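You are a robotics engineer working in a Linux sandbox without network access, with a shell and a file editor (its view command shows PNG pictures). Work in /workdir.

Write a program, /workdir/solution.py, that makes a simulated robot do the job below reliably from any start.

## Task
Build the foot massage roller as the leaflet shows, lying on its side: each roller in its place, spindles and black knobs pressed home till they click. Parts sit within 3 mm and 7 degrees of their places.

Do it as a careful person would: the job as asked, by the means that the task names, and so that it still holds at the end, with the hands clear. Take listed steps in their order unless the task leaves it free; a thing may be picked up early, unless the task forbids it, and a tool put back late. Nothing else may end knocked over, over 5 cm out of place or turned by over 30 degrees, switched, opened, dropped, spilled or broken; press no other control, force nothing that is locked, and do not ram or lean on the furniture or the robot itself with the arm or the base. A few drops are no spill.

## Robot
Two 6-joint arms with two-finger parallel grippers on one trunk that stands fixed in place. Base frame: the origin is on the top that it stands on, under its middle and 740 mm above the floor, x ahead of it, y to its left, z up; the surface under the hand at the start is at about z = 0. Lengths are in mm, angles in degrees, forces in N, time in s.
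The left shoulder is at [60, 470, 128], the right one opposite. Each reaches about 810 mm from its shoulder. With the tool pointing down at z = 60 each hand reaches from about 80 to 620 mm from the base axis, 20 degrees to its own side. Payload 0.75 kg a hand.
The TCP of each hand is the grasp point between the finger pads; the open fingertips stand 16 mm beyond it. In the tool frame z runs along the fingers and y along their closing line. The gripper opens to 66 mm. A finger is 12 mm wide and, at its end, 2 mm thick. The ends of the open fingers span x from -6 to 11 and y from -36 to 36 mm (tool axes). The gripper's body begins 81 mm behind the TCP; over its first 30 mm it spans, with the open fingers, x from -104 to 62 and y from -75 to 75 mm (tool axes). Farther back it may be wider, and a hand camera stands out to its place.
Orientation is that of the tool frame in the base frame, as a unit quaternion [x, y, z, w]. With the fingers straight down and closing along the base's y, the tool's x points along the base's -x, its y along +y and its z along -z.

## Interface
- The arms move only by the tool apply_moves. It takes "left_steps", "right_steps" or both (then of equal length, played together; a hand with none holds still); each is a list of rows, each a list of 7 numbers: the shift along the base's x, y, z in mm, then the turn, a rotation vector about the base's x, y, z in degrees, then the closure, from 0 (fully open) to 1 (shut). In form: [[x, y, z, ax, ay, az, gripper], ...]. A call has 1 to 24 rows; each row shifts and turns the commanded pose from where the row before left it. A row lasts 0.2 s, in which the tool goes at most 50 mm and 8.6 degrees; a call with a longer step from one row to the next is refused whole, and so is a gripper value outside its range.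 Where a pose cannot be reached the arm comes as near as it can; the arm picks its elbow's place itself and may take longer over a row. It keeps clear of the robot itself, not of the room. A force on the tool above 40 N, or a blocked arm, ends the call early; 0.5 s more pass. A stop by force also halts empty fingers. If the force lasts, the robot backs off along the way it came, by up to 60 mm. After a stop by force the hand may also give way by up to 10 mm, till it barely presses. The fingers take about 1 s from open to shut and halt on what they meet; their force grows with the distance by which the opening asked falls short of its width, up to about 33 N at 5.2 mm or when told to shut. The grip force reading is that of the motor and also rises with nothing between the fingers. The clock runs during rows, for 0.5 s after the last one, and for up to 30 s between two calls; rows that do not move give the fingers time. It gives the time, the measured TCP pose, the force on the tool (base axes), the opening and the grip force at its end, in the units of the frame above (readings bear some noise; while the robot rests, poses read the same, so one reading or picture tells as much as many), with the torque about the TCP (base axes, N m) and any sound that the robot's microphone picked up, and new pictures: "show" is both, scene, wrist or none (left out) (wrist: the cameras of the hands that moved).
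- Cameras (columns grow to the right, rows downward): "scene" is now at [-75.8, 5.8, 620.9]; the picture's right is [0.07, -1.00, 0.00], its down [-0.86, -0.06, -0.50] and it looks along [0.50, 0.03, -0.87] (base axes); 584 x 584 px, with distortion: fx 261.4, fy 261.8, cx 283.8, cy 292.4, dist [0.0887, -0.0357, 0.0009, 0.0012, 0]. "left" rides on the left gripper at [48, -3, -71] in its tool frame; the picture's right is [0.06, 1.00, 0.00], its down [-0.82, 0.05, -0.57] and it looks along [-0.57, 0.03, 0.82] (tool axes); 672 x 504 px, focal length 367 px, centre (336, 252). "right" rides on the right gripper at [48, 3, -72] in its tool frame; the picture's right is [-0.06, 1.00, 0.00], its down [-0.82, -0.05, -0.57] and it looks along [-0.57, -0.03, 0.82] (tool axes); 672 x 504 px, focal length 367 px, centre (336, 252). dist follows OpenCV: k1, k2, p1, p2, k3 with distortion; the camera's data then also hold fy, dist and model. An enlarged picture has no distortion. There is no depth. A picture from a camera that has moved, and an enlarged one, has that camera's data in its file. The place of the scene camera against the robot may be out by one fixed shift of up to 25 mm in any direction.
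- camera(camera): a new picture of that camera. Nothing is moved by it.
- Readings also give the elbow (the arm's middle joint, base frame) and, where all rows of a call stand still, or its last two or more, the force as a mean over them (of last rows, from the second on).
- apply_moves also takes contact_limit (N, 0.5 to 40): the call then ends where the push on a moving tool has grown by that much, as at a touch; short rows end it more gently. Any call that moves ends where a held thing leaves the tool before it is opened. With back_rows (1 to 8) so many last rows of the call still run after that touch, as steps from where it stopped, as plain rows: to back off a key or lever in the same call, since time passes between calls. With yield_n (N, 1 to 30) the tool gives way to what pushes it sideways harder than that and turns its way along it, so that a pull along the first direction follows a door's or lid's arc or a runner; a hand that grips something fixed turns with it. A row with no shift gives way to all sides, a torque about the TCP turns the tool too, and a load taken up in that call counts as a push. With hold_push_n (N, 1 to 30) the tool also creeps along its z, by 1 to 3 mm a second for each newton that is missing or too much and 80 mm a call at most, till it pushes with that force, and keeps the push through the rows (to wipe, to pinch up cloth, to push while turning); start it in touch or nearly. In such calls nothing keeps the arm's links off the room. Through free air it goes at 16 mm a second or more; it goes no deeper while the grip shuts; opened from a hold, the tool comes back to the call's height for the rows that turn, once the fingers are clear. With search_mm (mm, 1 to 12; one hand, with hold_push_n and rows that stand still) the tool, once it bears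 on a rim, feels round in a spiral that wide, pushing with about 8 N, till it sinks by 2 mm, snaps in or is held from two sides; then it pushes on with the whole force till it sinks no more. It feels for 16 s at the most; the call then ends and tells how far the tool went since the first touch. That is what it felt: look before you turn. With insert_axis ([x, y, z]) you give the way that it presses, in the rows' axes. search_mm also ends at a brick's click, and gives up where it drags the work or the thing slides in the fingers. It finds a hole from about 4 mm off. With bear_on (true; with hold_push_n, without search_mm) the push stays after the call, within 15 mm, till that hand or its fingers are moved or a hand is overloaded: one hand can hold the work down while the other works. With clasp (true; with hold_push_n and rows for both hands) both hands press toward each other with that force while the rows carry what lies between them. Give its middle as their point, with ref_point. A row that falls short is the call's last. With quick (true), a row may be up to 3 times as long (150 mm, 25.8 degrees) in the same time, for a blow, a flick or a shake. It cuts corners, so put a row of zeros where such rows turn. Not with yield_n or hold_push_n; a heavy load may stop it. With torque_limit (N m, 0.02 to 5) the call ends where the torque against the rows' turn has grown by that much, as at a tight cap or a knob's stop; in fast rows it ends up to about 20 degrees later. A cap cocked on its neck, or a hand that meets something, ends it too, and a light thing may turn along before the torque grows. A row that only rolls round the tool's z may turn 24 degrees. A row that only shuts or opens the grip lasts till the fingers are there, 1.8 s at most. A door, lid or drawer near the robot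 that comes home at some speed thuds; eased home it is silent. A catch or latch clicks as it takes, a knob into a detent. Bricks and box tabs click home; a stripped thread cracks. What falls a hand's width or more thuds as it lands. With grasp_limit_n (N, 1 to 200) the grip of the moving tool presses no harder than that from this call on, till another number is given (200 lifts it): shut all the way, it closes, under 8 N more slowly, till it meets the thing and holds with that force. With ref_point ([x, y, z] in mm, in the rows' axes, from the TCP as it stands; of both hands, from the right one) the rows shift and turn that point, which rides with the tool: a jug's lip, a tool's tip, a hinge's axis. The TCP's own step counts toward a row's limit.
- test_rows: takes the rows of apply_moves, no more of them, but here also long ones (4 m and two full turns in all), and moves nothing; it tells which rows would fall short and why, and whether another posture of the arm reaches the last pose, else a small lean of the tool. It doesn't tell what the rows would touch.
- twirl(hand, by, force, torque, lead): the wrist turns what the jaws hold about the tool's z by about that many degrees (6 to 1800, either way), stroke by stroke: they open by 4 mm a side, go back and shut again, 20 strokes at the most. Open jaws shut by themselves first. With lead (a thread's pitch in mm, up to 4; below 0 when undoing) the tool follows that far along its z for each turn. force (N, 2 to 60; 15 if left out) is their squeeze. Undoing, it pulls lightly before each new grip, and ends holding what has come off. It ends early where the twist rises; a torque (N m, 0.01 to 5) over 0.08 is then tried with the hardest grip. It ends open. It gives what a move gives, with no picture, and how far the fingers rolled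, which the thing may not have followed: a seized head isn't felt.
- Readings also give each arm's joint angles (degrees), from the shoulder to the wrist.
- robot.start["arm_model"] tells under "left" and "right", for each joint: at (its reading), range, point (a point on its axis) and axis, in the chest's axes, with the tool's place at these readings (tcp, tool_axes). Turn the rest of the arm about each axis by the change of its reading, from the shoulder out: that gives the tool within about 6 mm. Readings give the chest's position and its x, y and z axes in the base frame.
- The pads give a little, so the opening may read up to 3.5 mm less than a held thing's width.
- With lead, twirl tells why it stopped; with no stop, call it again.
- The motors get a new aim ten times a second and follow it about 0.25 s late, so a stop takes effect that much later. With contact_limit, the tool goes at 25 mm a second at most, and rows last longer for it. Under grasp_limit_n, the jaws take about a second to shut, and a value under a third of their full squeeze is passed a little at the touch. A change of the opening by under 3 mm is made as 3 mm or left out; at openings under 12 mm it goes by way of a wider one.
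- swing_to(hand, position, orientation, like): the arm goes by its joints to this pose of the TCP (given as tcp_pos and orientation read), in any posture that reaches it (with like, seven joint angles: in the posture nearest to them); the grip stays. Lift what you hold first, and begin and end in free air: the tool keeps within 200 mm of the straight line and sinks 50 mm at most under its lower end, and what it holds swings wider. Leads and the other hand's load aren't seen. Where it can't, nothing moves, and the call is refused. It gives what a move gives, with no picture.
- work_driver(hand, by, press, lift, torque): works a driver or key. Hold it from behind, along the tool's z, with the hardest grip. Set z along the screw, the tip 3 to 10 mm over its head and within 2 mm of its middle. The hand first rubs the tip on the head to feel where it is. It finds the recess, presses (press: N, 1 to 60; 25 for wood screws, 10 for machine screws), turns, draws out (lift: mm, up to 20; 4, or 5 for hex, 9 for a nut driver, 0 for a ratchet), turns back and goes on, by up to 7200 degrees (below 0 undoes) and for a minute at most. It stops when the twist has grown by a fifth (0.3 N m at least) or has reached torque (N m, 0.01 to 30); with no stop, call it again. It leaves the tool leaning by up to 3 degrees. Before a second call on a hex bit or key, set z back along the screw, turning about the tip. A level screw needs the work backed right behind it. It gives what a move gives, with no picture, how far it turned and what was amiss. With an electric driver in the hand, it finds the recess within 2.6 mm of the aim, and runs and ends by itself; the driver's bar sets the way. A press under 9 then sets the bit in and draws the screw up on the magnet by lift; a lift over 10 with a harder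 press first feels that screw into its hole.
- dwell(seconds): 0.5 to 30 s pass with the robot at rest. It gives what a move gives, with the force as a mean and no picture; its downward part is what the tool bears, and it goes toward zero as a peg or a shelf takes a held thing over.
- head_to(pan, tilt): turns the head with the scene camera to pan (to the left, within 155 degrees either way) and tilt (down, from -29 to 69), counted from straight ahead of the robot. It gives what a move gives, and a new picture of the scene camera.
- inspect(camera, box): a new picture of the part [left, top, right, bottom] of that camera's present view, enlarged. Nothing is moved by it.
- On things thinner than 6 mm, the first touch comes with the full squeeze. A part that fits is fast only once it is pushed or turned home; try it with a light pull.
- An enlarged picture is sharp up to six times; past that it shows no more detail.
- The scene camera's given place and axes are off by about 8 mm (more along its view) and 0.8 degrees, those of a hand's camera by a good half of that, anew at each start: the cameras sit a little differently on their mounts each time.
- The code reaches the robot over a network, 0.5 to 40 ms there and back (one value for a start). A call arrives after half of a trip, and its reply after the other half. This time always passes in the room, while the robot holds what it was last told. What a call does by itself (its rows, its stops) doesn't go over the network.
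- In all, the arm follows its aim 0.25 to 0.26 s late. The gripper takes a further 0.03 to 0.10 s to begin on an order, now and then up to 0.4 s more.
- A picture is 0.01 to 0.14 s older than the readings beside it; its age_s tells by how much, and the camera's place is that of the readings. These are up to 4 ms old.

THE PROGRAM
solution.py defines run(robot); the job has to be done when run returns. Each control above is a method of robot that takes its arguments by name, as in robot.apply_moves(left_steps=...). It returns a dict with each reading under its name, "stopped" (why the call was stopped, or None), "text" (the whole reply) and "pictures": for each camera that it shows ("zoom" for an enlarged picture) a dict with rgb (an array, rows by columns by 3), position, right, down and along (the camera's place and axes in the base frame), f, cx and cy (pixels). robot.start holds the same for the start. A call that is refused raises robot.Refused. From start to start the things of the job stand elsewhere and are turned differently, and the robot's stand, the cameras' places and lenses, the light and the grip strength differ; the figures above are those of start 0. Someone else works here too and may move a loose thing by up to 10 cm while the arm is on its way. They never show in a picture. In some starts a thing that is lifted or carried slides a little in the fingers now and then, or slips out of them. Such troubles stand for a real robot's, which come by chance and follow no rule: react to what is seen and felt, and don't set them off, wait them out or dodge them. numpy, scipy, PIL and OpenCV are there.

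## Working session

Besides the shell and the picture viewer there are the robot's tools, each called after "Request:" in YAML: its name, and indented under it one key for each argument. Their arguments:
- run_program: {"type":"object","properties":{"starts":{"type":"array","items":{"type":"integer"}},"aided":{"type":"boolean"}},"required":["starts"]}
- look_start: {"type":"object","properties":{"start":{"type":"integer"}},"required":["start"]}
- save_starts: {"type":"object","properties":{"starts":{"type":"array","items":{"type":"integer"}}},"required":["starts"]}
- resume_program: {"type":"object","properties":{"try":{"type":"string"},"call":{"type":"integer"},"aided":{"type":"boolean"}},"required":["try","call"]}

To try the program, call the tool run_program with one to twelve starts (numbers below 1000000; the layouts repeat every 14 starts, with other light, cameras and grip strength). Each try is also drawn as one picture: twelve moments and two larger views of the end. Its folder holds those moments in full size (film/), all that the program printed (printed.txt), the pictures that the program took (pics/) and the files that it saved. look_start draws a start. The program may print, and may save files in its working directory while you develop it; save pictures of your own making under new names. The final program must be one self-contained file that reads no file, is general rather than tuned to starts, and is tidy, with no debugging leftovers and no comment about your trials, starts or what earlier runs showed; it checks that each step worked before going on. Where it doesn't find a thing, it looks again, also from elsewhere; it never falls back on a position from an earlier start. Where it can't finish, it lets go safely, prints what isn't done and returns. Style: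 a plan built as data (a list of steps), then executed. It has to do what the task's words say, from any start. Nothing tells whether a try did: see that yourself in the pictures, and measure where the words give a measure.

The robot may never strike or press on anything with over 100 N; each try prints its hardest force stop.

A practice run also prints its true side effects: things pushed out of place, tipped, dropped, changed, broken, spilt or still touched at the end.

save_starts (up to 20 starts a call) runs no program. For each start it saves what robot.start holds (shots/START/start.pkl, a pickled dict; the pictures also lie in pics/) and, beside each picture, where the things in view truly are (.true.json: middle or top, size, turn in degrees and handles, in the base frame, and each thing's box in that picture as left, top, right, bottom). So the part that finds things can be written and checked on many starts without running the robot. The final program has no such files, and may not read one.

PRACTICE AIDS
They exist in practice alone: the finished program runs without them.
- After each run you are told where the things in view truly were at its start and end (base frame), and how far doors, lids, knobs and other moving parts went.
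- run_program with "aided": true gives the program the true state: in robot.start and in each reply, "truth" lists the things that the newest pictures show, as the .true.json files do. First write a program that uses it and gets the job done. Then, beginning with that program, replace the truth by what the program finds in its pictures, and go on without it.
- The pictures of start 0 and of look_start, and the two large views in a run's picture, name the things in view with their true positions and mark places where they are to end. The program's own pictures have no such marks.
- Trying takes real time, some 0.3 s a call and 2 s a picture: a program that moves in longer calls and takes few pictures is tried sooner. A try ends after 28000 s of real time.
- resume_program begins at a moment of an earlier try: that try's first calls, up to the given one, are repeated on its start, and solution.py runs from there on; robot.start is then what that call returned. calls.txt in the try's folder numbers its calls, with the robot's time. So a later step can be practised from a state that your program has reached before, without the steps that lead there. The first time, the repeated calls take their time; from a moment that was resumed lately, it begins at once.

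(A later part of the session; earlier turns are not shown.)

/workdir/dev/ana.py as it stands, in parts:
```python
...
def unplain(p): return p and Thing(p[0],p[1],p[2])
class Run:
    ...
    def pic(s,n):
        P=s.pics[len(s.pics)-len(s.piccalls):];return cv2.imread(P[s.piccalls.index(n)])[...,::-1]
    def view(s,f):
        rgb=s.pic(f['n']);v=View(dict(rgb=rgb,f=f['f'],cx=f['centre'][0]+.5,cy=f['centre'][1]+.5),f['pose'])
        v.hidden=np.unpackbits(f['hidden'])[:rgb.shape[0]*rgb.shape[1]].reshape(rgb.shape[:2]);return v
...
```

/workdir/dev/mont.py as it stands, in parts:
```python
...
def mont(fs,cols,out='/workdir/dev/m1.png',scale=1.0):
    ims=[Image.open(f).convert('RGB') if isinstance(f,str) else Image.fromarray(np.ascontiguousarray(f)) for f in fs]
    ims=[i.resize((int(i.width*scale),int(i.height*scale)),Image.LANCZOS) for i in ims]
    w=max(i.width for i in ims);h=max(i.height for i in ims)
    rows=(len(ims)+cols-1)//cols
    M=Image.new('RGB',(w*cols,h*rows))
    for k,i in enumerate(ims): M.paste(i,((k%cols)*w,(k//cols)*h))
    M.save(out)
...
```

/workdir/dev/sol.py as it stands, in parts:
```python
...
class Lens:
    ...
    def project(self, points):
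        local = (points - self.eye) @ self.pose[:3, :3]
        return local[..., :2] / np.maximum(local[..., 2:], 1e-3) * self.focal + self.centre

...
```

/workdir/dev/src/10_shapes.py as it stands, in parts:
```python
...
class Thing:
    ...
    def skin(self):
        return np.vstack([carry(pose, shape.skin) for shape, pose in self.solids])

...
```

```bash
cd /workdir/dev; cat src/80_handling.py
```

```text
# ---------------------------------------------------------------- taking, seating and pressing

GOOD_FIT = 0.55
TOUCH = 26  # N, the push at which a way that should be free is given up


def spot(arm, thing, others):
    """Where the hand's camera sees a thing that should be about where it was."""
    racked = thing.kind == "spindle" and thing.upright  # it may lean, and has the colour of the rack behind it
    raised = isinstance(thing.shape, Board) and thing.middle[2] > 11
    height, lean = (4, 3) if raised else (1.2, 1.5 if racked else 0.4)
    yaw = 2 if isinstance(thing.shape, Board) else 0.1 if abs(thing.pose[2, 2]) > 0.9 else 5
    view = arm.look()
    fit = track(view, thing, np.diag(sigmas([3, 3, height], [lean, lean, yaw])), others, 2)
    if fit.edges < 0.6 and isinstance(thing.shape, Turned) and thing.kind != "spindle":
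        rival = identify(view, thing.kind, fit.thing.middle, 0, others, 1)
        if rival.merit > max(fit.merit + 0.12, GOOD_FIT):
            raise Gone(thing, rival.thing)
    return fit.thing if fit.merit > GOOD_FIT or (racked and fit.edges > 0.45) else None


def take(arm, terrain, leg, others):
    """Takes a part up, if the hand's camera finds it where it should be."""
    thing, grip = leg.thing, GRIPS[leg.thing.kind]
    arm.grip(grip.opening)
    travel(arm, terrain, thing.pose @ leg.grasp @ shift(z=-STAND_OFF))
    for back in (32, 3):
        thing = spot(arm, thing, others)
        if thing is None or np.linalg.norm(thing.middle - leg.thing.middle) > 12:
            raise Gone(leg.thing)
        goal = thing.pose @ leg.grasp
        arm.line(goal @ shift(z=-back), 12, contact_limit=TOUCH)
        arm.settle(goal @ shift(z=-back), sigmas(2, 1.5))
    arm.settle(goal, sigmas(0.8, 1))
    if np.any(abs(arm.miss(goal)) > sigmas(3, 3)):
        raise Setback(f"the fingers do not get round the {thing.kind}")
    arm.grip(0)
    if not 0.65 * grip.width < arm.gap < grip.width + 4:
        arm.grip(grip.opening)
        raise Setback(f"the fingers missed the {thing.kind}")
    arm.load = thing.at(inverse(leg.hold))


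def fit_held_spindle(view, expected, axis, spread, others):
    """The fit of a spindle in the fingers. Little but its far end tells how it has swung about that axis."""
    lengthwise = np.r_[expected.pose[:3, 2], 0, 0, 0]
    spread = spread - 0.7 * np.outer(lengthwise, lengthwise @ spread)
    rough = track(view, expected, spread, others, 3, 2.5).thing
    near, far = sorted([0, rough.shape.height], key=lambda z: np.linalg.norm(carry(rough.pose, [0, 0, z]) - view.eye))

    def rated(swing):
        guess = rough.at(screw(np.r_[0, 0, 0, axis * swing * DEG], carry(rough.pose, [0, 0, near])) @ rough.pose)
        fit = fit_edges(view, guess, guess, spread, others)
        middle, tip = view.project(carry(fit.thing.pose, [rough.shape.middle, [0, 0, far]]))
        ahead = unit(tip - middle)
        end = tip + ahead * ((view.project(fit.thing.skin[::7]) - tip) @ ahead).max()
        inside, outside = sample(view.mask("pale", 1), end + np.outer([-5, 4], ahead), 0.3)
        slid = abs((fit.thing.middle - expected.middle) @ lengthwise[:3])
        return fit.edges + 0.4 * (inside - outside) - 0.012 * slid, fit

    return max(map(rated, span(-5, 5, 0.5)), key=lambda rating: rating[0])[1]


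def measure_load(arm, view, others):
    """Finds how the part sits in the fingers, in which it may have slid or swung."""
    hand, load = arm.hand, arm.load.at(arm.hand @ arm.load.pose)
    give = np.kron(np.eye(2), hand[:3, :3]) @ np.diag(sigmas([3, 1, 3], [1, 4, 1]))
    spread = about(give, carry(hand, [0, 0, -5]), load.middle)
    if load.kind == "spindle":
        fit = fit_held_spindle(view, load, hand[:3, 1], spread, others)
    else:
        fit = track(view, load, spread, others, 3)
    if fit.merit < 0.5:
        raise Setback(f"the {load.kind} is not to be made out in the fingers")
    arm.load = fit.thing.at(inverse(hand) @ fit.thing.pose)
    return fit.thing


def measure_piece(view, host, kind, place):
    """The fit of a part that should be in its place on the host. Till it is pressed home, a spindle may lean."""
    piece, lean, widening = Thing(kind, host.pose @ place), *((3, 3) if kind == "spindle" else (0.4, 1))
    spread = about(np.diag(sigmas([1.2, 1.2, 0.8], [lean, lean, 0.3])), carry(piece.pose, [0, 0, 7]), piece.middle)
    return track(view, piece, spread, [host], 3, widening)


def measure_host(view, host, others):
    """Where the hand's camera sees the thing that is worked on."""
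    fit = track(view, host, np.diag(sigmas([2.5, 2.5, 1.2], [0.3, 0.3, 0.8])), others, 2)
    if (fit.merit < 0.42 and fit.match < 0.7) or np.linalg.norm(fit.thing.middle - host.middle) > 12:
        raise Setback(f"the {host.kind} is not where it was")
    return fit.thing


def viewpoint(arm, terrain, hand, host, marks):
    """A pose near that one from which the hand's camera sees the marks past the fingers and their load."""
    lens, skin, landmarks = arm.lens(), moving_skin(arm.gap, arm.load), host.skin[::97]
    targets = np.vstack([mark + [0, 0, 1] + ring(8, 0, 5)[0] for mark in marks])

    def cost(offset):
        pose = shift(*offset) @ hand
        points = carry(pose, skin)
        if arm.leeway(pose) < -1 or terrain.overlap(points, 12) > -6 or terrain.overlap(points - offset / 2, 2) > 0:
            return np.inf
        lens.pose = pose @ arm.camera_on_hand
        solids = host.solids + (arm.load.at(pose @ arm.load.pose).solids if arm.load else [])
        seen = lens.shows(targets) & ~rays_blocked(lens.eye, targets, solids)
        return np.linalg.norm(offset) / 150 - seen.mean() - min(5 * lens.shows(landmarks).mean(), 0.6)

    return shift(*min(grid(span(-48, 48, 12), span(-48, 48, 12), [0, 25]), key=cost)) @ hand


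def aligned(hand, load, pose):
    """The pose nearest to the hand's in which its load is in that pose."""
    if isinstance(load.shape, Board):
        return pose @ inverse(load.pose)
    axes = inverse(pose) @ hand @ load.pose
    if axes[2, 2] < 0:
        pose = pose @ shift(z=load.shape.height) @ turn("y", 180)
        axes = inverse(pose) @ hand @ load.pose
    return pose @ turn("z", np.arctan2(axes[1, 0] - axes[0, 1], axes[0, 0] + axes[1, 1]) / DEG) @ inverse(load.pose)


def enter(arm, goal, entry, doubt):
    """Feeds the load into or onto its guide; tells whether it went.

    Where it lands on the rim, it is lifted and aimed anew, nearer to the camera or farther off by that doubt.
    """
    tip = arm.load.pose[:3, 3]
    tolerance = sigmas([0.45, 0.45, 0.9], [0.7, 0.7, 0.3 if isinstance(arm.load.shape, Board) else 4])
    ahead = unit((carry(goal, tip) - carry(goal, arm.camera_on_hand[:3, 3])) * [1, 1, 0])

    def depth():
        return arm.miss(mouth, tip)[2]

    arm.line(shift(z=entry + 10) @ goal)
    for offset in (0, 0, doubt, -doubt):
        arc, mouth = arm.shoulder_arc(tip), shift(*offset * ahead) @ shift(z=entry) @ goal
        arm.settle(shift(*2 * arc / arc[2]) @ mouth, tolerance, tip)
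        for _ in range(2):
            if depth() < 1:
                arm.dip(tip, 5.5 - depth())
        for _ in range(3):
            if 0.6 < depth() < 3.5:
                arm.nudge(shift(z=-7) @ mouth, tip, tolerance, free=False)
        if depth() >= 3.5:
            return True
        for _ in range(3):
            if depth() > -1:
                arm.dip(tip, -3.5)
    return False


def lower(arm, goal):
    """Lowers the load straight down; tells how far short of the goal it stays."""
    tip = arm.load.pose[:3, 3]
    while (left := -arm.miss(goal, tip)[2]) > 8:
        arm.line(shift(z=max(left - 35, 3)) @ goal, 8, contact_limit=TOUCH)
        if -arm.miss(goal, tip)[2] > left - 2:
            return left
    arm.settle(goal, sigmas(1, 1.5), tip, 3)
    return -arm.miss(goal, tip)[2]


def bottom_out(arm, goal):
    """Feels for the floor of a spindle's hole, which may lie past the goal, and leaves the spindle upright on it."""
    tip = arm.load.pose[:3, 3]
    for _ in range(4):
        past = arm.miss(goal, tip)[2]
        arm.line(shift(z=-past - 4) @ goal)
        if arm.miss(goal, tip)[2] < past + 2.5:
            break
    arm.relax()
    arm.settle(shift(z=-arm.miss(goal, tip)[2]) @ goal, sigmas(1.5, [0.7, 0.7, 4]), tip, 4)


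def release(arm):
    arm.relax()
    arm.load, width = None, GRIPS[arm.load.kind].width
    arm.grip(width + PLAY)
    arm.line(shift(z=20) @ arm.hand, 7)


def set_down(arm, terrain):
    """Lowers the load onto whatever is below it, and lets go."""
    clearance = -terrain.overlap(carry(arm.hand, moving_skin(arm.gap, arm.load)), 4)
    with contextlib.suppress(Setback):
        arm.line(shift(z=-max(clearance - 2, 0)) @ arm.hand, 8, contact_limit=TOUCH)
    if arm.load:
        release(arm)


def insert(arm, seat, hand, slide, others, doubt):
    """Brings the load into its seat on the host, as far as the hand can go with it; tells whether that worked."""
    if not enter(arm, aligned(hand, arm.load, seat.pose), seat.entry, doubt):
        return False
    sunk = arm.load.kind == "spindle"  # its tip is out of sight now
    if not sunk:
        measure_load(arm, arm.look(), others + [seat.host])
    goal = aligned(hand, arm.load, seat.pose)
    off = -arm.miss(goal, arm.load.pose[:3, 3])[:3]
    if np.linalg.norm(off[:2]) > 3 + doubt or off[2] > seat.entry - 1.5:
        return False
    goal = shift(*off[:2], slide) @ goal
    short = lower(arm, goal)
    if sunk:
        bottom_out(arm, goal)
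    return arm.clicks or short < max(3, seat.entry - slide - 20)


def put(arm, terrain, seat, others):
    """Seats the load and lets go of it."""
    for doubt in (1, 2, 3, 1, 2):
        cost, hand, slide = way_to_put(arm, terrain, arm.load, seat)
        if np.isinf(cost):
            raise Setback(f"the {arm.load.kind} cannot be seated as it is held")
        above, host = shift(z=seat.entry + 16) @ hand, seat.host
        mouths = carry(shift(z=seat.entry) @ seat.pose, arm.load.shape.marks * [1, 1, 0])
        travel(arm, terrain, viewpoint(arm, terrain, above, host, mouths) if host else shift(z=10) @ above)
        view = arm.look()
        load = measure_load(arm, view, others + [host] * bool(host))
        if host:
            seat = seat._replace(host=measure_host(view, host, others + [load]))
        goal = aligned(hand, arm.load, seat.pose)
        if np.any(abs(twist_between(hand, goal)[3:]) > 5 * DEG):
            continue
        if insert(arm, seat, hand, slide, others, doubt) if host else lower(arm, goal) < 8:
            release(arm)
            return
        arm.line(shift(z=arm.miss(above)[2]) @ arm.hand, 8)
    raise Setback(f"the {arm.load.kind} does not go into its place")


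def shove(terrain, arm, start, end):
    """Pushes a part along the table, slowly, with the shut fingers."""
    arm.grip(0)
    travel(arm, terrain, shift(z=45) @ start)
    arm.settle(shift(z=45) @ start, sigmas(2, 2))
    arm.line(shift(z=4) @ start, 12, contact_limit=TOUCH)
    arm.settle(start, sigmas(1.5, 2))
    arm.line(end, 8, contact_limit=TOUCH)
    arm.line(shift(z=60) @ end, 12)


def way_to_press(arm, terrain, top):
    """The cost of pressing on that point with the lowest edge of the shut fingers, the hand's pose, and the edge."""
    options = list(itertools.product(range(0, 360, 10), (0, 8, 16, 24, 32, 40, 48)))
    edges = np.array([[4.8 * (tilt > 0), 0, 0] for _, tilt in options])
    hands = np.array([shift(*top) @ pointing(*option) @ shift(*-edge) for option, edge in zip(options, edges)])
    cost, k = cheapest(awkwardness(arm, hands, 40) + 0.3 * (edges[:, 0] > 0),
                       lambda k: tightness(terrain, room_for(arm, shift(z=4) @ hands[k], 0)))
    return cost, hands[k], edges[k]


def press(arms, terrain, assembly, others):
    """Presses the assembly's newest piece down till it clicks."""
    _, *earlier, (kind, place) = assembly.pieces
    top = carry(assembly.pose @ place, [0, 0, SHAPES[kind].height])
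    (cost, hand, edge), arm = min(((way_to_press(arm, terrain, top), arm) for arm in arms), key=lambda way: way[0][0])
    if np.isinf(cost):
        raise Setback("no hand can get there to press")
    arm.grip(0)
    travel(arm, terrain, viewpoint(arm, terrain, shift(z=25) @ hand, assembly, [top]))
    view = arm.look()
    host = measure_host(view, assembly.with_pieces(earlier), others + [Thing(kind, assembly.pose @ place)])
    fit = measure_piece(view, host, kind, place)
    if fit.merit < 0.42:
        raise Setback(f"the {kind} is not in its place")
    hand = shift(*(carry(fit.thing.pose, [0, 0, SHAPES[kind].height]) - top)) @ hand
    tolerance = sigmas([0.5, 0.5, 1], [1.5, 1.5, 5])
    arm.line(shift(z=10) @ hand)
    arm.settle(shift(z=3) @ hand, tolerance, edge)
    arm.nudge(shift(z=-1) @ hand, edge, tolerance)
    arm.bear_down(edge)
    arm.line(shift(z=20) @ hand)
```

```bash
cd /workdir/dev; cat src/20_views.py; cat ana.py | head -70
```

```text
# ---------------------------------------------------------------- pictures

MAT_COLOUR = np.array([95, 125, 155], np.float32)


def given_pose(picture):
    axes = np.c_[picture["right"], picture["down"], picture["along"]]
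    return frame(Rotation.from_matrix(axes).as_matrix(), picture["position"])


def colour_masks(image):
    """How well each pixel fits each of the colours on the table, from 0 to 1."""
    red, green, blue = cv2.split(np.log((image + 6) / (MAT_COLOUR + 6)))
    unlike_mat = np.hypot(red - green, green - blue)
    hue = np.arctan2(green - blue, red - green) / DEG
    light = image.mean(2) / MAT_COLOUR.mean()

    def hues(low, high):
        return ramp(hue, low - 2, low + 2) * (1 - ramp(hue, high - 2, high + 2))

    greyish = hues(5, 80) * (1 - ramp(unlike_mat, 0.42, 0.5))
    masks = {
        "mat": (1 - ramp(unlike_mat, 0.1, 0.18)) * ramp(light, 0.15, 0.25),
        "red": hues(-5, 28) * ramp(unlike_mat, 0.15, 0.35),
        "dark": hues(27, 48) * ramp(unlike_mat, 0.22, 0.4) * (1 - ramp(light, 1.0, 1.3)),
        "pale": hues(48, 80) * ramp(unlike_mat, 0.25, 0.42) * ramp(light, 0.12, 0.25),
        "brown": hues(38, 65) * ramp(unlike_mat, 0.22, 0.4),
        "green": hues(80, 170) * ramp(unlike_mat, 0.1, 0.2),
        "black": greyish * ramp(unlike_mat, 0.08, 0.18) * (1 - ramp(light, 0.65, 0.9)),
        "white": greyish * ramp(unlike_mat, 0.2, 0.28) * ramp(light, 0.95, 1.15)}
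    return {name: mask.astype(np.float32) for name, mask in masks.items()}


def sample(image, pixels, outside=0, method=cv2.INTER_LINEAR):
    if not pixels.size:
        return np.zeros(pixels.shape[:-1] + image.shape[2:])
    table = np.clip(pixels, -9, 9999).astype(np.float32).reshape(len(pixels), -1, 2)
    return cv2.remap(image, table, None, method, borderValue=outside).reshape(pixels.shape[:-1] + image.shape[2:])


def paint_hull(mask, pixels, value, margin=0):
    hull = cv2.convexHull(np.round(np.clip(pixels, -9999, 9999)).astype(np.int32))
    cv2.fillConvexPoly(mask, hull, value)
    cv2.polylines(mask, [hull], True, value, 2 * margin + 1)


def balanced(rgb):
    """The picture with its exposure and colour cast set right by the table's mat."""
    image = rgb.astype(np.float32)
    pixels = cv2.blur(image, (4, 4))[::4, ::4].reshape(-1, 3)
    bluish = pixels[(pixels[:, 2] > 1.1 * pixels[:, 0] + 3) & (pixels[:, 2] > pixels[:, 1]) & (pixels[:, 1] > 45)]
    return image * (MAT_COLOUR / np.median(bluish, 0) if len(bluish) > 100 else 1)


class Lens:
    """A camera without distortion at some pose; hidden marks the pixels that tell nothing."""

    def __init__(self, picture, pose):
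        self.pose, self.focal = pose, picture["f"]
        self.centre = np.array([picture["cx"], picture["cy"]]) - 0.5
        self.hidden = np.zeros(picture["rgb"].shape[:2], np.uint8)

    @property
    def eye(self):
        return self.pose[:3, 3]

    def project(self, points):
        local = (points - self.eye) @ self.pose[:3, :3]
        return local[..., :2] / np.maximum(local[..., 2:], 1e-3) * self.focal + self.centre

    def pixel_rates(self, points, pivot=np.zeros(3)):
        """How the pixels of the points answer a twist about the pivot."""
        local = (points - self.eye) @ self.pose[:3, :3]
        across = self.pose[:3, :2].T - (local[:, :2] / local[:, 2:])[..., None] * self.pose[:3, 2]
        rates = across * (self.focal / local[:, 2])[:, None, None]
        return np.concatenate([rates, np.cross((points - pivot)[:, None], rates)], 2)

    def at_height(self, pixels, z):
        rays = np.c_[(pixels - self.centre) / self.focal, np.ones(len(pixels))] @ self.pose[:3, :3].T
        return self.eye + rays * (self.eye[2] - z) / np.maximum(-rays[:, 2:], 0.05)

    def pixels_per_mm(self, point):
        return self.focal / max((point - self.eye) @ self.pose[:3, 2], 20)

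    def shows(self, points):
        return sample(self.hidden, self.project(points), 1, cv2.INTER_NEAREST) == 0

    def hide_fingers(self, hand, gap):
        levels = [-66, -46, -16, 0]
        for side, pair in itertools.product((1, -1), zip(levels, levels[1:])):
            corners = np.vstack([grid(*finger_section(z, gap)) for z in pair]) * [1, side, 1]
            paint_hull(self.hidden, self.project(carry(hand, corners)), 1, 4)


class View(Lens):
    """A picture, sorted into colours."""

    def __init__(self, picture, pose):
        super().__init__(picture, pose)
        self.image = cv2.GaussianBlur(balanced(picture["rgb"]), (0, 0), 0.7)
        self.masks = colour_masks(cv2.GaussianBlur(self.image, (0, 0), 0.8))
        self.lens, self.blurred = Lens(picture, pose), {}

    def mask(self, colour, blur):
        """The colour's mask, blurred, and undecided where the picture tells nothing."""
        if (colour, blur) not in self.blurred:
            mask = np.where(self.hidden, np.float32(0.3), self.masks[colour])
            self.blurred[colour, blur] = cv2.GaussianBlur(mask, (0, 0), blur)
        return self.blurred[colour, blur]

    def near_edges(self, blur):
        """One on the picture's edges, fading to zero beside them."""
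        if blur not in self.blurred:
            edges = cv2.Canny(np.uint8(np.log(self.image / 40 + 1).clip(0, 2.1) * 120), 10, 24, L2gradient=True)
            distance = cv2.distanceTransform(np.uint8(edges == 0), cv2.DIST_L2, 3)
            self.blurred[blur] = np.where(self.hidden, np.float32(0.4), np.exp(-0.5 * (distance / (1.5 * blur)) ** 2))
        return self.blurred[blur]


# ---------------------------------------------------------------- fitting a thing to a picture

Outline = namedtuple("Outline", "points normals colours rim")


class Fit(namedtuple("Fit", "thing edges colour share surprise")):
    """A thing as a picture shows it: how well its edges and colours fit, what share of it is in sight,
    and how far it is from where it was expected, in standard deviations."""

    @property
    def match(self):
        return (self.edges + self.colour) / 2

    @property
    def merit(self):
        return self.match * ramp(self.share, 0.08, 0.2)

    @property
    def credit(self):
        """What rival fits are ranked by. Reflections change colours, so the edges count for more."""
        return self.merit + 0.1 * (self.edges - self.colour) - min(0.008 * self.surprise ** 2, 0.15)


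def outline_of(thing, view, others, most=450):
    """The thing's edges that nothing stands in front of; rim marks those where its colour ends."""
    solids, parts = thing.solids, []
    for shape, pose in solids:
        points, normals = shape.edges(carry(inverse(pose), view.eye))
        parts.append((carry(pose, points), normals @ pose[:3, :3].T, np.full(len(points), shape.colour)))
    points, normals, colours = map(np.concatenate, zip(*parts))
    cells = np.c_[view.project(points) / max(1.2 * view.pixels_per_mm(thing.middle), 2), points @ view.pose[:3, 2] / 12]
    some = np.unique(np.floor(cells) @ [1e8, 1e4, 1], return_index=True)[1]
    some = np.random.default_rng(0).permutation(some)
    if len(some) > 2 * most:
        some = some[np.argsort(~view.shows(points[some]), kind="stable")]
    solids, clear = solids + [solid for other in others for solid in other.solids], []
    for batch in np.split(some, range(2 * most, len(some), 2 * most)):
        if not clear or (len(clear) < most / 2 and view.shows(points[batch[:1]])[0]):
            clear += list(batch[~rays_blocked(view.eye, points[batch] + 0.3 * normals[batch], solids, -1.5)])
    points, normals, colours = points[clear], normals[clear], colours[clear]
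    rim = np.ones(len(points), bool)
    for colour in set(colours):
        own = colours == colour
        alike = [solid for solid in solids if solid[0].colour == colour]
        rim[own] = ~rays_blocked(view.eye, points[own] + 2 * normals[own], alike, 300)
    return Outline(points, normals, colours, rim)


def swept(view, points, twists, pivot):
    """The pixels of the points after each of the twists."""
    rotations = Rotation.from_rotvec(twists[:, 3:]).as_matrix().transpose(0, 2, 1)
    return view.project((points - pivot) @ rotations + pivot + twists[:, None, :3])


def colour_scores(view, outline, twists, pivot, blur):
    """For each twist of an outline: is there its colour inside it, and none outside?"""
    reach = max(2 * blur / view.pixels_per_mm(pivot), 1.2)
    chosen = np.flatnonzero(outline.rim)[:120]
    scores = np.zeros(len(twists))
    for colour in set(outline.colours[chosen]):
        own = chosen[outline.colours[chosen] == colour]
        for offset, weight in ((-min(reach, 4), 1), (reach, -0.6)):
            pixels = swept(view, outline.points[own] + offset * outline.normals[own], twists, pivot)
            scores += weight * sample(view.mask(colour, blur), pixels, 0.3).sum(1)
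    return scores / max(len(chosen), 1)


def search(view, thing, spread, others, tries=300, seed=0):
    """Finds the thing roughly, by colours and edges. The columns of spread are twists of one standard deviation."""
    random = np.random.default_rng(seed)
    outline, pivot = outline_of(thing, view, others, 200), thing.middle
    if not outline.rim.any():
        return thing
    rates = view.pixel_rates(outline.points[:40], pivot) @ spread
    best, scatter = np.zeros(spread.shape[1]), np.eye(spread.shape[1])
    for _ in range(12):
        width = np.sqrt(np.median(((rates @ scatter) ** 2).sum((1, 2))))
        if width < 1.5:
            break
        samples = np.vstack([best, best + random.standard_normal((tries, len(best))) @ scatter.T])
        twists, blur = samples @ spread.T, 2 ** int(np.clip(np.log2(width / 3), 0, 3))
        scores = colour_scores(view, outline, twists, pivot, blur) - 0.004 * (samples ** 2).sum(1)
        scores += 0.7 * sample(view.near_edges(blur), swept(view, outline.points[:120], twists, pivot), 0.4).mean(1)
        leaders = samples[np.argsort(-scores)[:20]]
        best = leaders[0]
        scatter = np.linalg.cholesky(0.6 * np.cov(leaders.T) + 0.1 * scatter @ scatter.T)
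    return thing.at(screw(spread @ best, pivot) @ thing.pose)


def nearest_edges(view, outline, reach):
    """Looks across the outline for edges: their distance in pixels, their strength, and the normals."""
    pixels = view.project(outline.points)
    normals = unit(view.project(outline.points + 0.1 * outline.normals) - pixels)
    steps = np.arange(-2 * reach - 3, 2 * reach + 4) / 2
    lines = pixels[:, None] + steps[:, None] * normals[:, None]
    along = normals[:, None, ::-1] * [1, -1]
    profile = sum(sample(view.image, lines + k * along) for k in (-1.5, 0, 1.5)) / 3
    slope = np.linalg.norm(profile[:, 2:] - profile[:, :-2], axis=2)
    level = np.linalg.norm(profile[:, 1:-1], axis=2) + 40
    peak = (slope[:, 1:-1] >= slope[:, :-2]) & (slope[:, 1:-1] > slope[:, 2:])
    contrast = slope[:, 1:-1] / level[:, 1:-1] * peak
    index = np.argmax(np.sqrt(contrast) * np.exp(-0.5 * (steps[2:-2] / reach) ** 2), 1)
    rows = np.arange(len(pixels))
    before, top, after = (slope[rows, index + k] for k in range(3))
    distance = steps[index + 2] + np.clip(0.25 * (after - before) / (2 * top - before - after + 1e-6), -0.5, 0.5)
    return distance, ramp(contrast[rows, index], 0.008, 0.035), normals


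def fit_edges(view, thing, expected, spread, others):
    """Draws the thing's outline onto the picture's edges, held loosely to the expected pose."""
    pivot = expected.middle
    state = np.linalg.lstsq(spread, twist_between(expected.pose @ shift(*thing.shape.middle),
                                                  thing.pose @ shift(*thing.shape.middle)), rcond=None)[0]
    fine = max(0.7, 0.25 * view.pixels_per_mm(pivot))
    for reach, renew in ((5, True), (4, False), (3, True), (3, False), (2, False), (2, False)):
        moved = expected.at(screw(spread @ state, pivot) @ expected.pose)
        if renew:
            whole, start = outline_of(moved, view, others), moved.pose
        motion = moved.pose @ inverse(start)
        outline = whole._replace(points=carry(motion, whole.points))
        shown = view.shows(outline.points)
        outline = Outline(*(field[shown] for field in outline))
        if shown.sum() < 15:
            return Fit(expected, 0.0, 0.0, 0.0, 0.0)
        distance, strength, normals = nearest_edges(view, outline, int(round(reach * max(fine, 1))))
        rates = np.einsum("ni,nij->nj", normals, view.pixel_rates(outline.points, moved.middle)) @ spread
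        step = np.zeros(len(state))
        for scale in np.array([2, 1, 0.5, 0.5]) * reach * fine / 2:
            weights = strength / (1 + ((distance - rates @ step) / scale) ** 2) ** 2 / (2 * fine) ** 2
            information = rates.T @ (rates * weights[:, None]) + np.eye(len(state))
            step = np.linalg.solve(information, rates.T @ (weights * distance) - state)
        state = state + step
    edges = np.mean(strength * np.exp(-0.5 * ((distance - rates @ step) / (1.3 * fine)) ** 2))
    colour = colour_scores(view, outline, np.zeros((1, 6)), moved.middle, 1)[0]
    share = shown.sum() / min(len(shown), 300)
    return Fit(expected.at(screw(spread @ state, pivot) @ expected.pose), edges, colour, share, np.linalg.norm(state))


def track(view, thing, spread, others=(), searches=1, widening=1):
    """The best fit of a thing that is about where it is expected; if that is poor, the search is widened."""
    guesses = [search(view, thing, spread, others, 300 * searches, seed) for seed in range(searches)]
    fits = [fit_edges(view, guess, thing, spread, others) for guess in guesses + [thing] * (searches > 1)]
    for seed in range(2 * (widening > 1 and max(fit.merit for fit in fits) < 0.75)):
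        guess = search(view, thing, widening * spread, others, 2000, seed)
        fits.append(fit_edges(view, guess, thing, widening * spread, others))
        fits[-1] = fits[-1]._replace(surprise=1 + widening * fits[-1].surprise)
    return max(fits, key=lambda fit: fit.credit)


def on_table(mm, degrees):
    return np.diag(sigmas([mm, mm, 0.3], [0.15, 0.15, degrees]))

from dbg import *
import re
def unplain(p): return p and Thing(p[0],p[1],p[2])
class Run:
    def __init__(s,name):
        s.dir=glob.glob(f'/workdir/runs/{name}*')[0] if not name.startswith('/') else name
        d=pickle.load(open(s.dir+'/log.pkl','rb'));s.calls={c[0]:c for c in d['calls']};s.fits=d['fits'];s.states=d['states']
        s.pics=sorted(glob.glob(s.dir+'/pics/*.png'),key=lambda f:int(f.split('/')[-1].split('_')[0]))
        s.piccalls=[c[0] for c in d['calls'] if c[1] in('camera','inspect','head_to')]
    def rd(s,n):
        while 'left_elbow' not in s.calls[n][3]: n-=1
        return s.calls[n][3]
    def arm(s,side,n=1e9):
        S=[x for x in s.states if x['n']<=n][-1];d=[a for a in S['arms'] if a['side']==side][0]
        a=Arm.__new__(Arm);a.__dict__.update(d);a.picture={**d['picture'],'rgb':np.zeros(d['picture']['rgb'],np.uint8)};return a
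    def pic(s,n):
        P=s.pics[len(s.pics)-len(s.piccalls):];return cv2.imread(P[s.piccalls.index(n)])[...,::-1]
    def view(s,f):
        rgb=s.pic(f['n']);v=View(dict(rgb=rgb,f=f['f'],cx=f['centre'][0]+.5,cy=f['centre'][1]+.5),f['pose'])
        v.hidden=np.unpackbits(f['hidden'])[:rgb.shape[0]*rgb.shape[1]].reshape(rgb.shape[:2]);return v
    def show(s,ns,cols=2,scale=1,crop=None,out='/workdir/dev/m1.png'):
        ims=[]
        for n in ns:
            F=[f for f in s.fits if f['n']==n];v=s.view(F[0]);best={}
            for f in F:
                if f['who'] not in best or sum(f['score'][:2])>sum(best[f['who']]['score'][:2]): best[f['who']]=f
            T=[unplain(f['fit']) for f in best.values()];im=draw(v,T,scale)
            if crop:
                c=(v.project(carry(T[0].pose,[[0,0,0]]))[0]*scale).astype(int);h=crop*scale;c=np.clip(c,h,np.array(im.shape[1::-1])-h);im=im[c[1]-h:c[1]+h,c[0]-h:c[0]+h].copy()
            cv2.putText(im,str(n),(5,15),0,0.5,(255,255,255));ims.append(im)
        mont(ims,cols,out)
    def path(s,side,a,b,point=None):
        A=s.arm(side,a);last=None
        if point is None:
            f=[f for f in s.fits if f['n']<=a and f['who']=='measure_load'][-1]
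            point=carry(inverse(A.hand_at(A.angles_read(s.rd(f['n'])))),f['fit'][1][:3,3])
        for n in range(a,b+1):
            r=s.rd(n);q=A.angles_read(r);H=A.hand_at(q)
            rows=np.array(s.calls[n][2].get(side+'_steps',[[0]*7]))
            print(n,s.calls[n][1][:5],carry(H,point).round(1),'dq',(0 if last is None else (q-last)/DEG),'F',r[side+'_ft_force'],'cmd',rows[:,:6].sum(0).round(1),r.get('heard') or '');last=q
if __name__=='__main__':
    R=Run(sys.argv[1]);R.show([int(x) for x in sys.argv[2:]])
def joints(R,side):
    """per call: aim, angle, torque"""
    A=R.arm(side);A.errors=np.zeros(21);out=[];C=None
    for n in sorted(R.calls):
        c=R.calls[n];r=c[3]
        if 'left_elbow' not in r: continue
        q=A.angles_read(r);T=A.chain(q)[0]
        if C is None or r.get('stopped'): C=T.copy()
        else:
            for row in c[2].get(side+'_steps',[]):
                C=frame(Rotation.from_rotvec(np.array(row[3:6])*DEG).as_matrix()@C[:3,:3],C[:3,3]+row[:3])
        if side+'_steps' not in c[2]: continue
        J=A.rates(q,T[:3,3]);tau=J.T@np.r_[r[side+'_ft_force'],np.array(r[side+'_moment'])*1000]/1000
        out.append((n,A.solve(C@FINGERTIP)/DEG,q/DEG,tau))
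    return out
```

```bash
cd /workdir/dev; grep -n "spool" /workdir/runs/051_start121/trace.txt | head -30 | cut -c1-200; head -12 /workdir/runs/051_start121/trace.txt | cut -c1-250
```

```text
186: 449   795 STEP the spool roller of layer 1 on spindle 3 (cpu 169 mem 230)
187: 449   795   move spool roller [  48.9 -271.1   27. ] right tilt20 J[  75.3  -12.5  145.8   21.2   53.  -117.3] -> dark cheek [237.3  -8.   16.2]
188: 454   807     spot spool roller e0.91 c0.00 s1.00 d[-0.3  0.3  0.5][0.1 0.2 0. ]
189: 454   807   SETBACK the spool roller does not lie as it was seen
192: 460   816 STEP the spool roller of layer 1 on spindle 3 (cpu 171 mem 230)
193: 460   816   move spool roller [  48.9 -271.1   27. ] right tilt20 J[  74.7  -14.5  147.7   22.8   50.6 -110.4] -> dark cheek [237.3  -8.   16.2]
194: 465   827     spot spool roller e0.93 c0.00 s1.00 d[ 0.  -0.1  0.3][0.  0.2 0. ]
195: 465   827   SETBACK the spool roller does not lie as it was seen
198: 471   835 STEP the spool roller of layer 1 on spindle 3 (cpu 173 mem 230)
199: 471   835   move spool roller [  48.9 -271.1   27. ] right tilt20 J[  75.3  -12.4  145.7   21.1   53.1 -117.6] -> dark cheek [237.3  -8.1  16.2]
200: 475   845     spot spool roller e0.92 c0.00 s1.00 d[-0.5  0.2  0.5][0.  0.3 0. ]
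201: 475   845   SETBACK the spool roller does not lie as it was seen
204: 480   853 STEP the spool roller of layer 1 on spindle 3 (cpu 175 mem 230)
205: 480   853   move spool roller [  69.9 -163.3   27. ] right tilt30 J[  70.2    3.4  131.4   37.3   49.7 -111.5] -> dark cheek [237.2  -8.1  16.2]
206: 484   863     spot spool roller e0.94 c0.02 s1.00 d[-0.3  0.2  0.2][0.  0.4 0. ]
207: 484   863   SETBACK the spool roller does not lie as it was seen
210: 489   870 STEP the spool roller of layer 1 on spindle 3 (cpu 177 mem 230)
211: 489   870   move spool roller [  48.9 -271.1   27. ] right tilt20 J[  74.7  -14.5  147.7   22.8   50.5 -110.3] -> dark cheek [237.2  -8.1  16.3]
212: 493   880     spot spool roller e0.91 c0.01 s1.00 d[-0.1  0.2  0.4][0.1 0.3 0. ]
213: 493   880   SETBACK the spool roller does not lie as it was seen
216: 498   887 STEP the spool roller of layer 1 on spindle 3 (cpu 179 mem 230)
217: 498   887   move spool roller [  48.9 -271.1   27. ] right tilt20 J[  74.7  -14.3  147.5   22.6   50.8 -111.1] -> dark cheek [237.2  -8.1  16.3]
218: 503   898     spot spool roller e0.94 c0.00 s1.00 d[-0.2  0.2  0.4][0.  0.3 0. ]
219: 503   898   SETBACK the spool roller does not lie as it was seen
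222: 509   907 STEP the spool roller of layer 1 on spindle 3 (cpu 181 mem 230)
223: 509   907   move spool roller [  48.9 -271.1   27. ] right tilt20 J[  75.2  -12.6  145.9   21.3   52.8 -116.8] -> dark cheek [237.2  -8.1  16.3]
224: 514   918     spot spool roller e0.93 c0.01 s1.00 d[-0.2  0.   0.4][0.  0.3 0. ]
225: 514   918   SETBACK the spool roller does not lie as it was seen
228: 520   926 STEP the spool roller of layer 1 on spindle 3 (cpu 183 mem 230)
229: 520   926   move spool roller [  69.9 -163.3   27. ] right tilt30 J[  70.2    3.4  131.4   37.3   49.8 -111.6] -> dark cheek [237.2  -8.1  16.3]
   6    10   survey 22 missing {} lying [] cheek [240.9   8.8   0. ] pieces 0
   6    10 STEP finding the parts (cpu 7 mem 209)
 101   223   survey 22 missing {} lying [] cheek [231.2  14.8   0. ] pieces 0
 101   223 STEP laying out the parts (cpu 35 mem 224)
 101   223   move pale cheek [105.4 -19.8   7. ] left tilt40 J[-74.1  19.  118.3 -65.5  27.   99.1] -> None [248.4 379.8   0. ]
 106   257     spot pale cheek e0.90 c0.81 s1.00 d[-0.7 -1.5 -0.4][-0.3 -0.2  0.1]
 108   260      settled[ 0.5  0.1 -0.3  0.3  0.1  0.2] F-6.6
 109   260     spot pale cheek e0.86 c0.82 s0.96 d[0.1 0.1 0.7][-0.1 -0.1  0.1]
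 111   264      settled[-0.5 -0.9 -1.3  0.1  0.6 -0.1] F0.8
 115   268      settled[ 0.4 -0.7  0.   0.2  0.2 -0.3] F1.6
 116   269    took gap 41.9
 117   271   DROP at [103.7, 12.1, 65.0]
```

```bash
cd /workdir/dev; cat > t53.py <<'E'
from ana import *
R=Run('051_start121')
ims=[]
for n in (807,863):
    f=[f for f in R.fits if f['n']==n][0];v=R.view(f)
    T=unplain(f['fit']);p=v.project(T.skin[::20]).astype(int)
    c=p.mean(0).astype(int)
    raw=R.pic(n);print(n,raw[c[1],c[0]],v.image[c[1],c[0]], 'gain',v.image[c[1],c[0]]/raw[c[1],c[0]])
    ims+= [raw[...,::-1].copy(),np.uint8(v.image.clip(0,255))[...,::-1].copy()]
mont(ims,2,'m1.png')
E
python3 t53.py; grep -n "spool" src/10_shapes.py src/00_head.py
```

```text
src/10_shapes.py:114:    "spool roller": Roller("green", 54, lambda z: 13 + 4 * (z / 27 - 1) ** 2),Traceback (most recent call last):
  File "/workdir/dev/t53.py", line 5, in <module>
    f=[f for f in R.fits if f['n']==n][0];v=R.view(f)
      ~~~~~~~~~~~~~~~~~~~~~~~~~~~~~~~~^^^
IndexError: list index out of range
```

View /workdir/dev/m1.png

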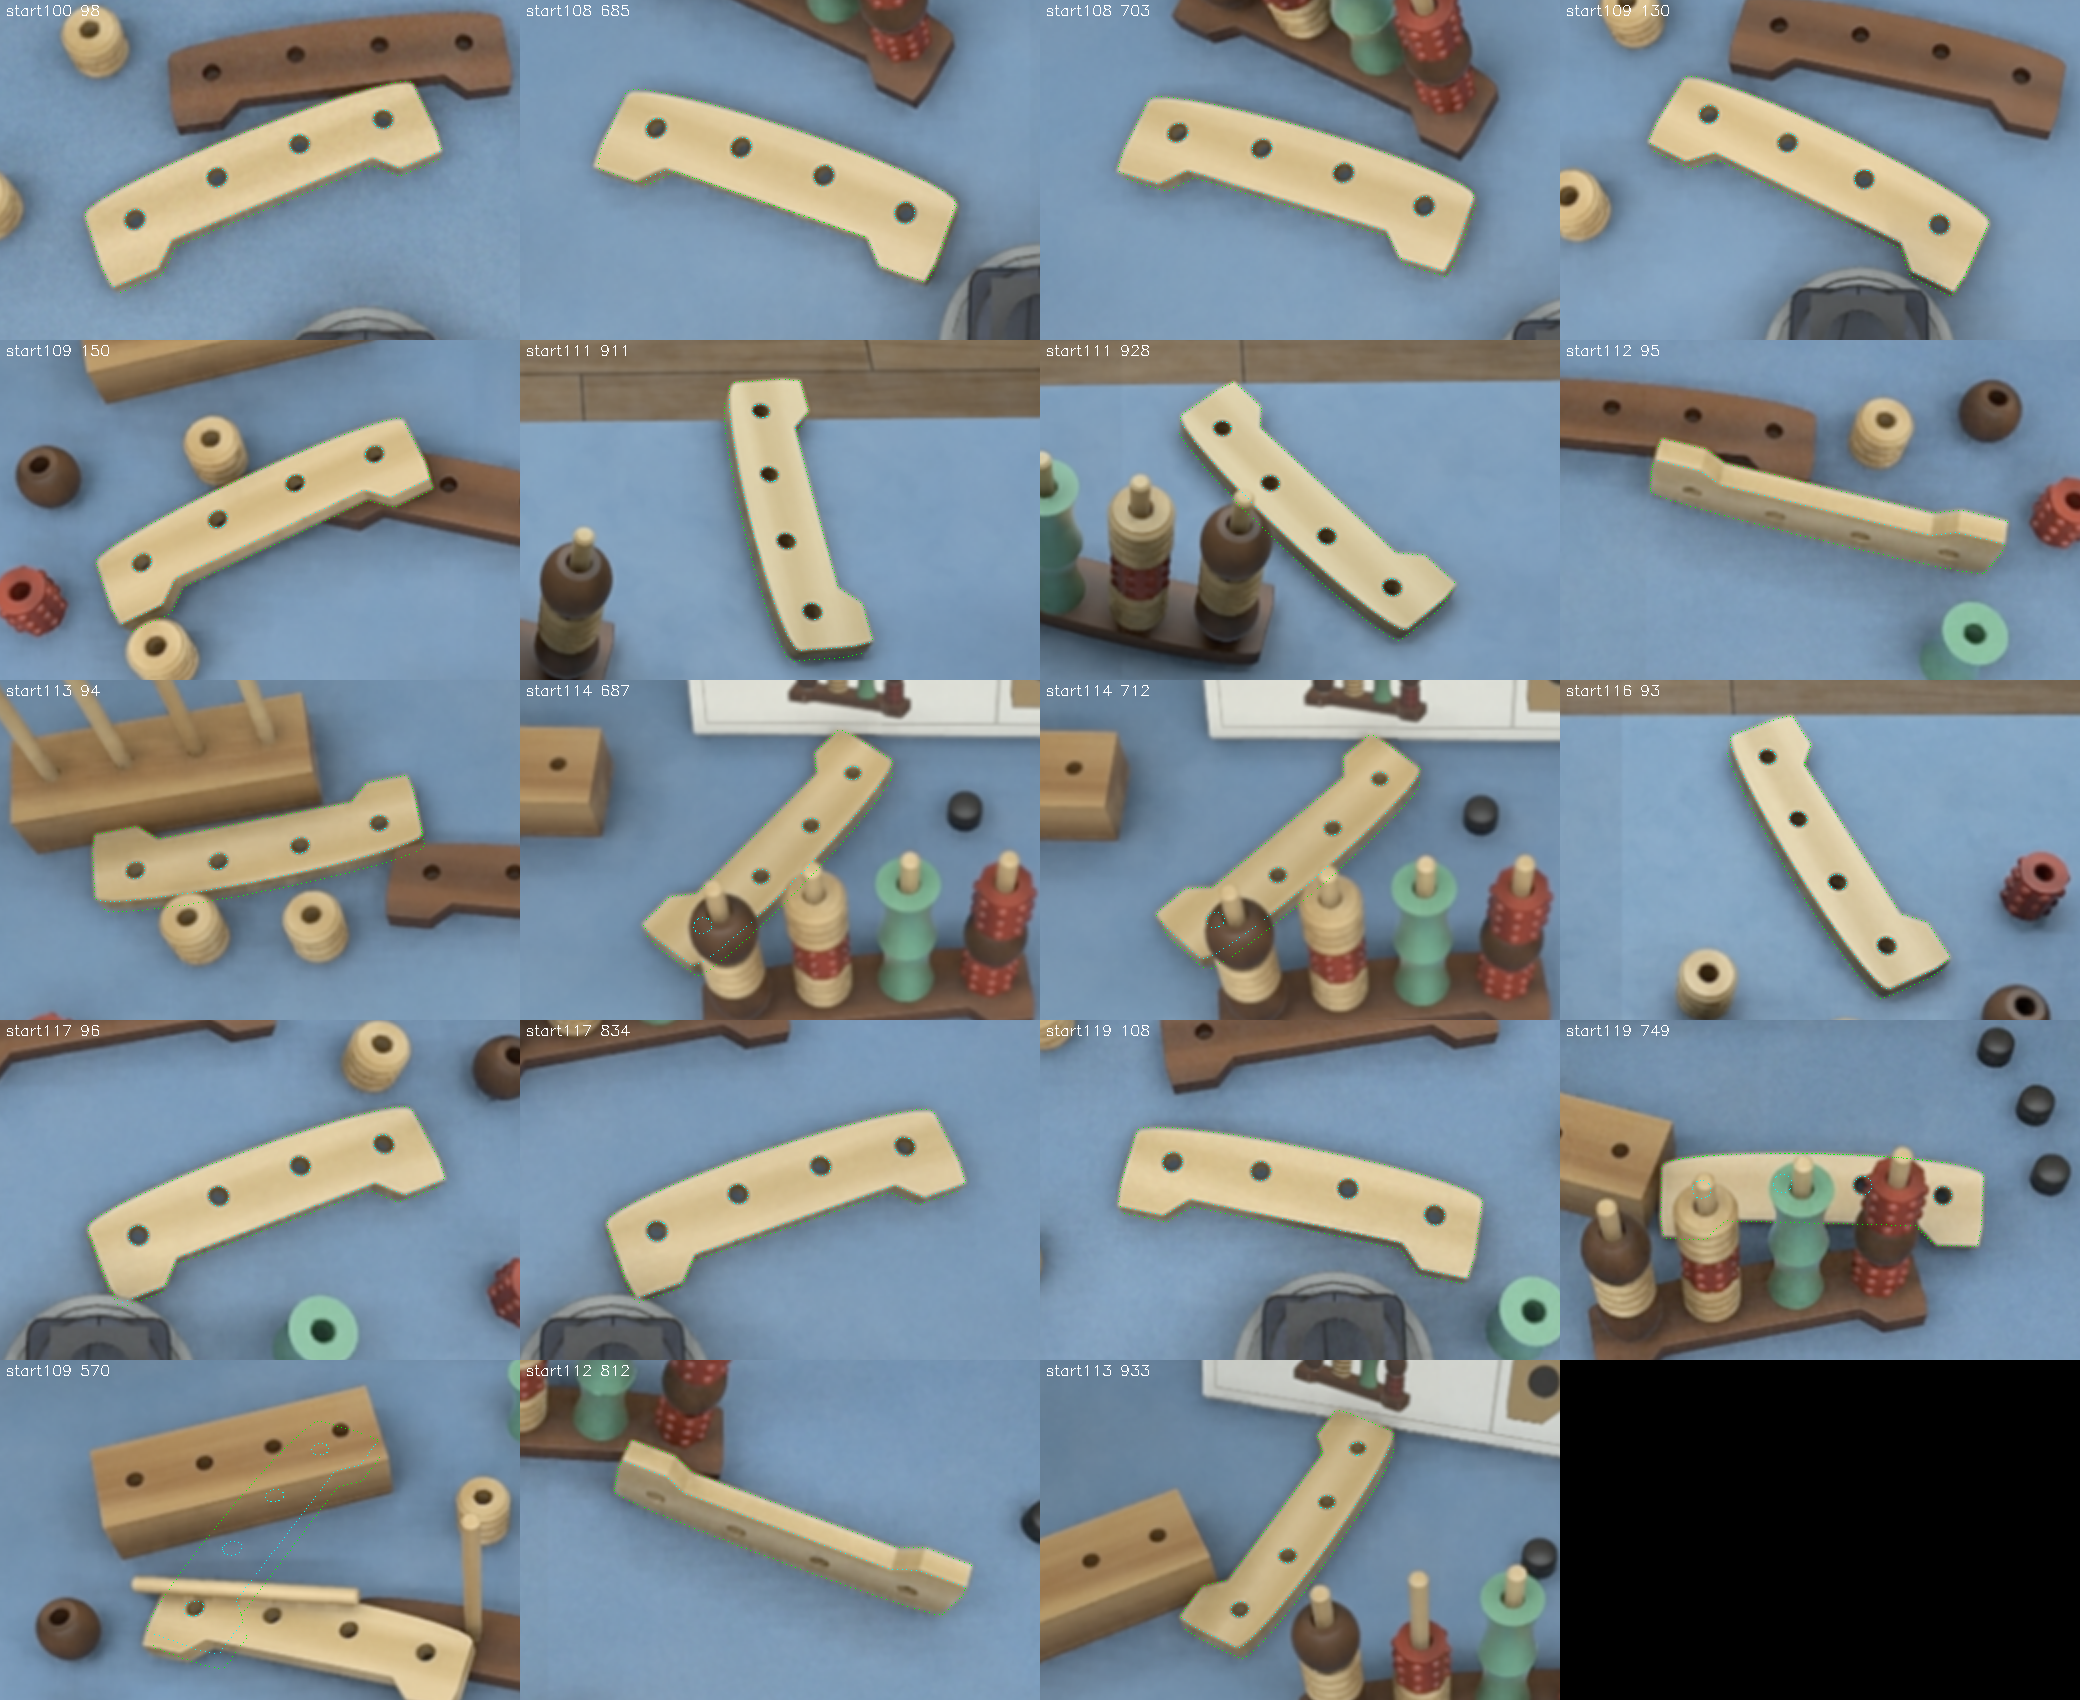

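```bash
cd /workdir/dev; sed -i 's/(807,863)/(454,484)/' t53.py; python3 t53.py
```

```text
454 [65 75 61] [64.03 74.85 60.13] gain [0.99 1.   0.99]
484 [64 74 58] [63.21 73.72 57.68] gain [0.99 1.   0.99]
```

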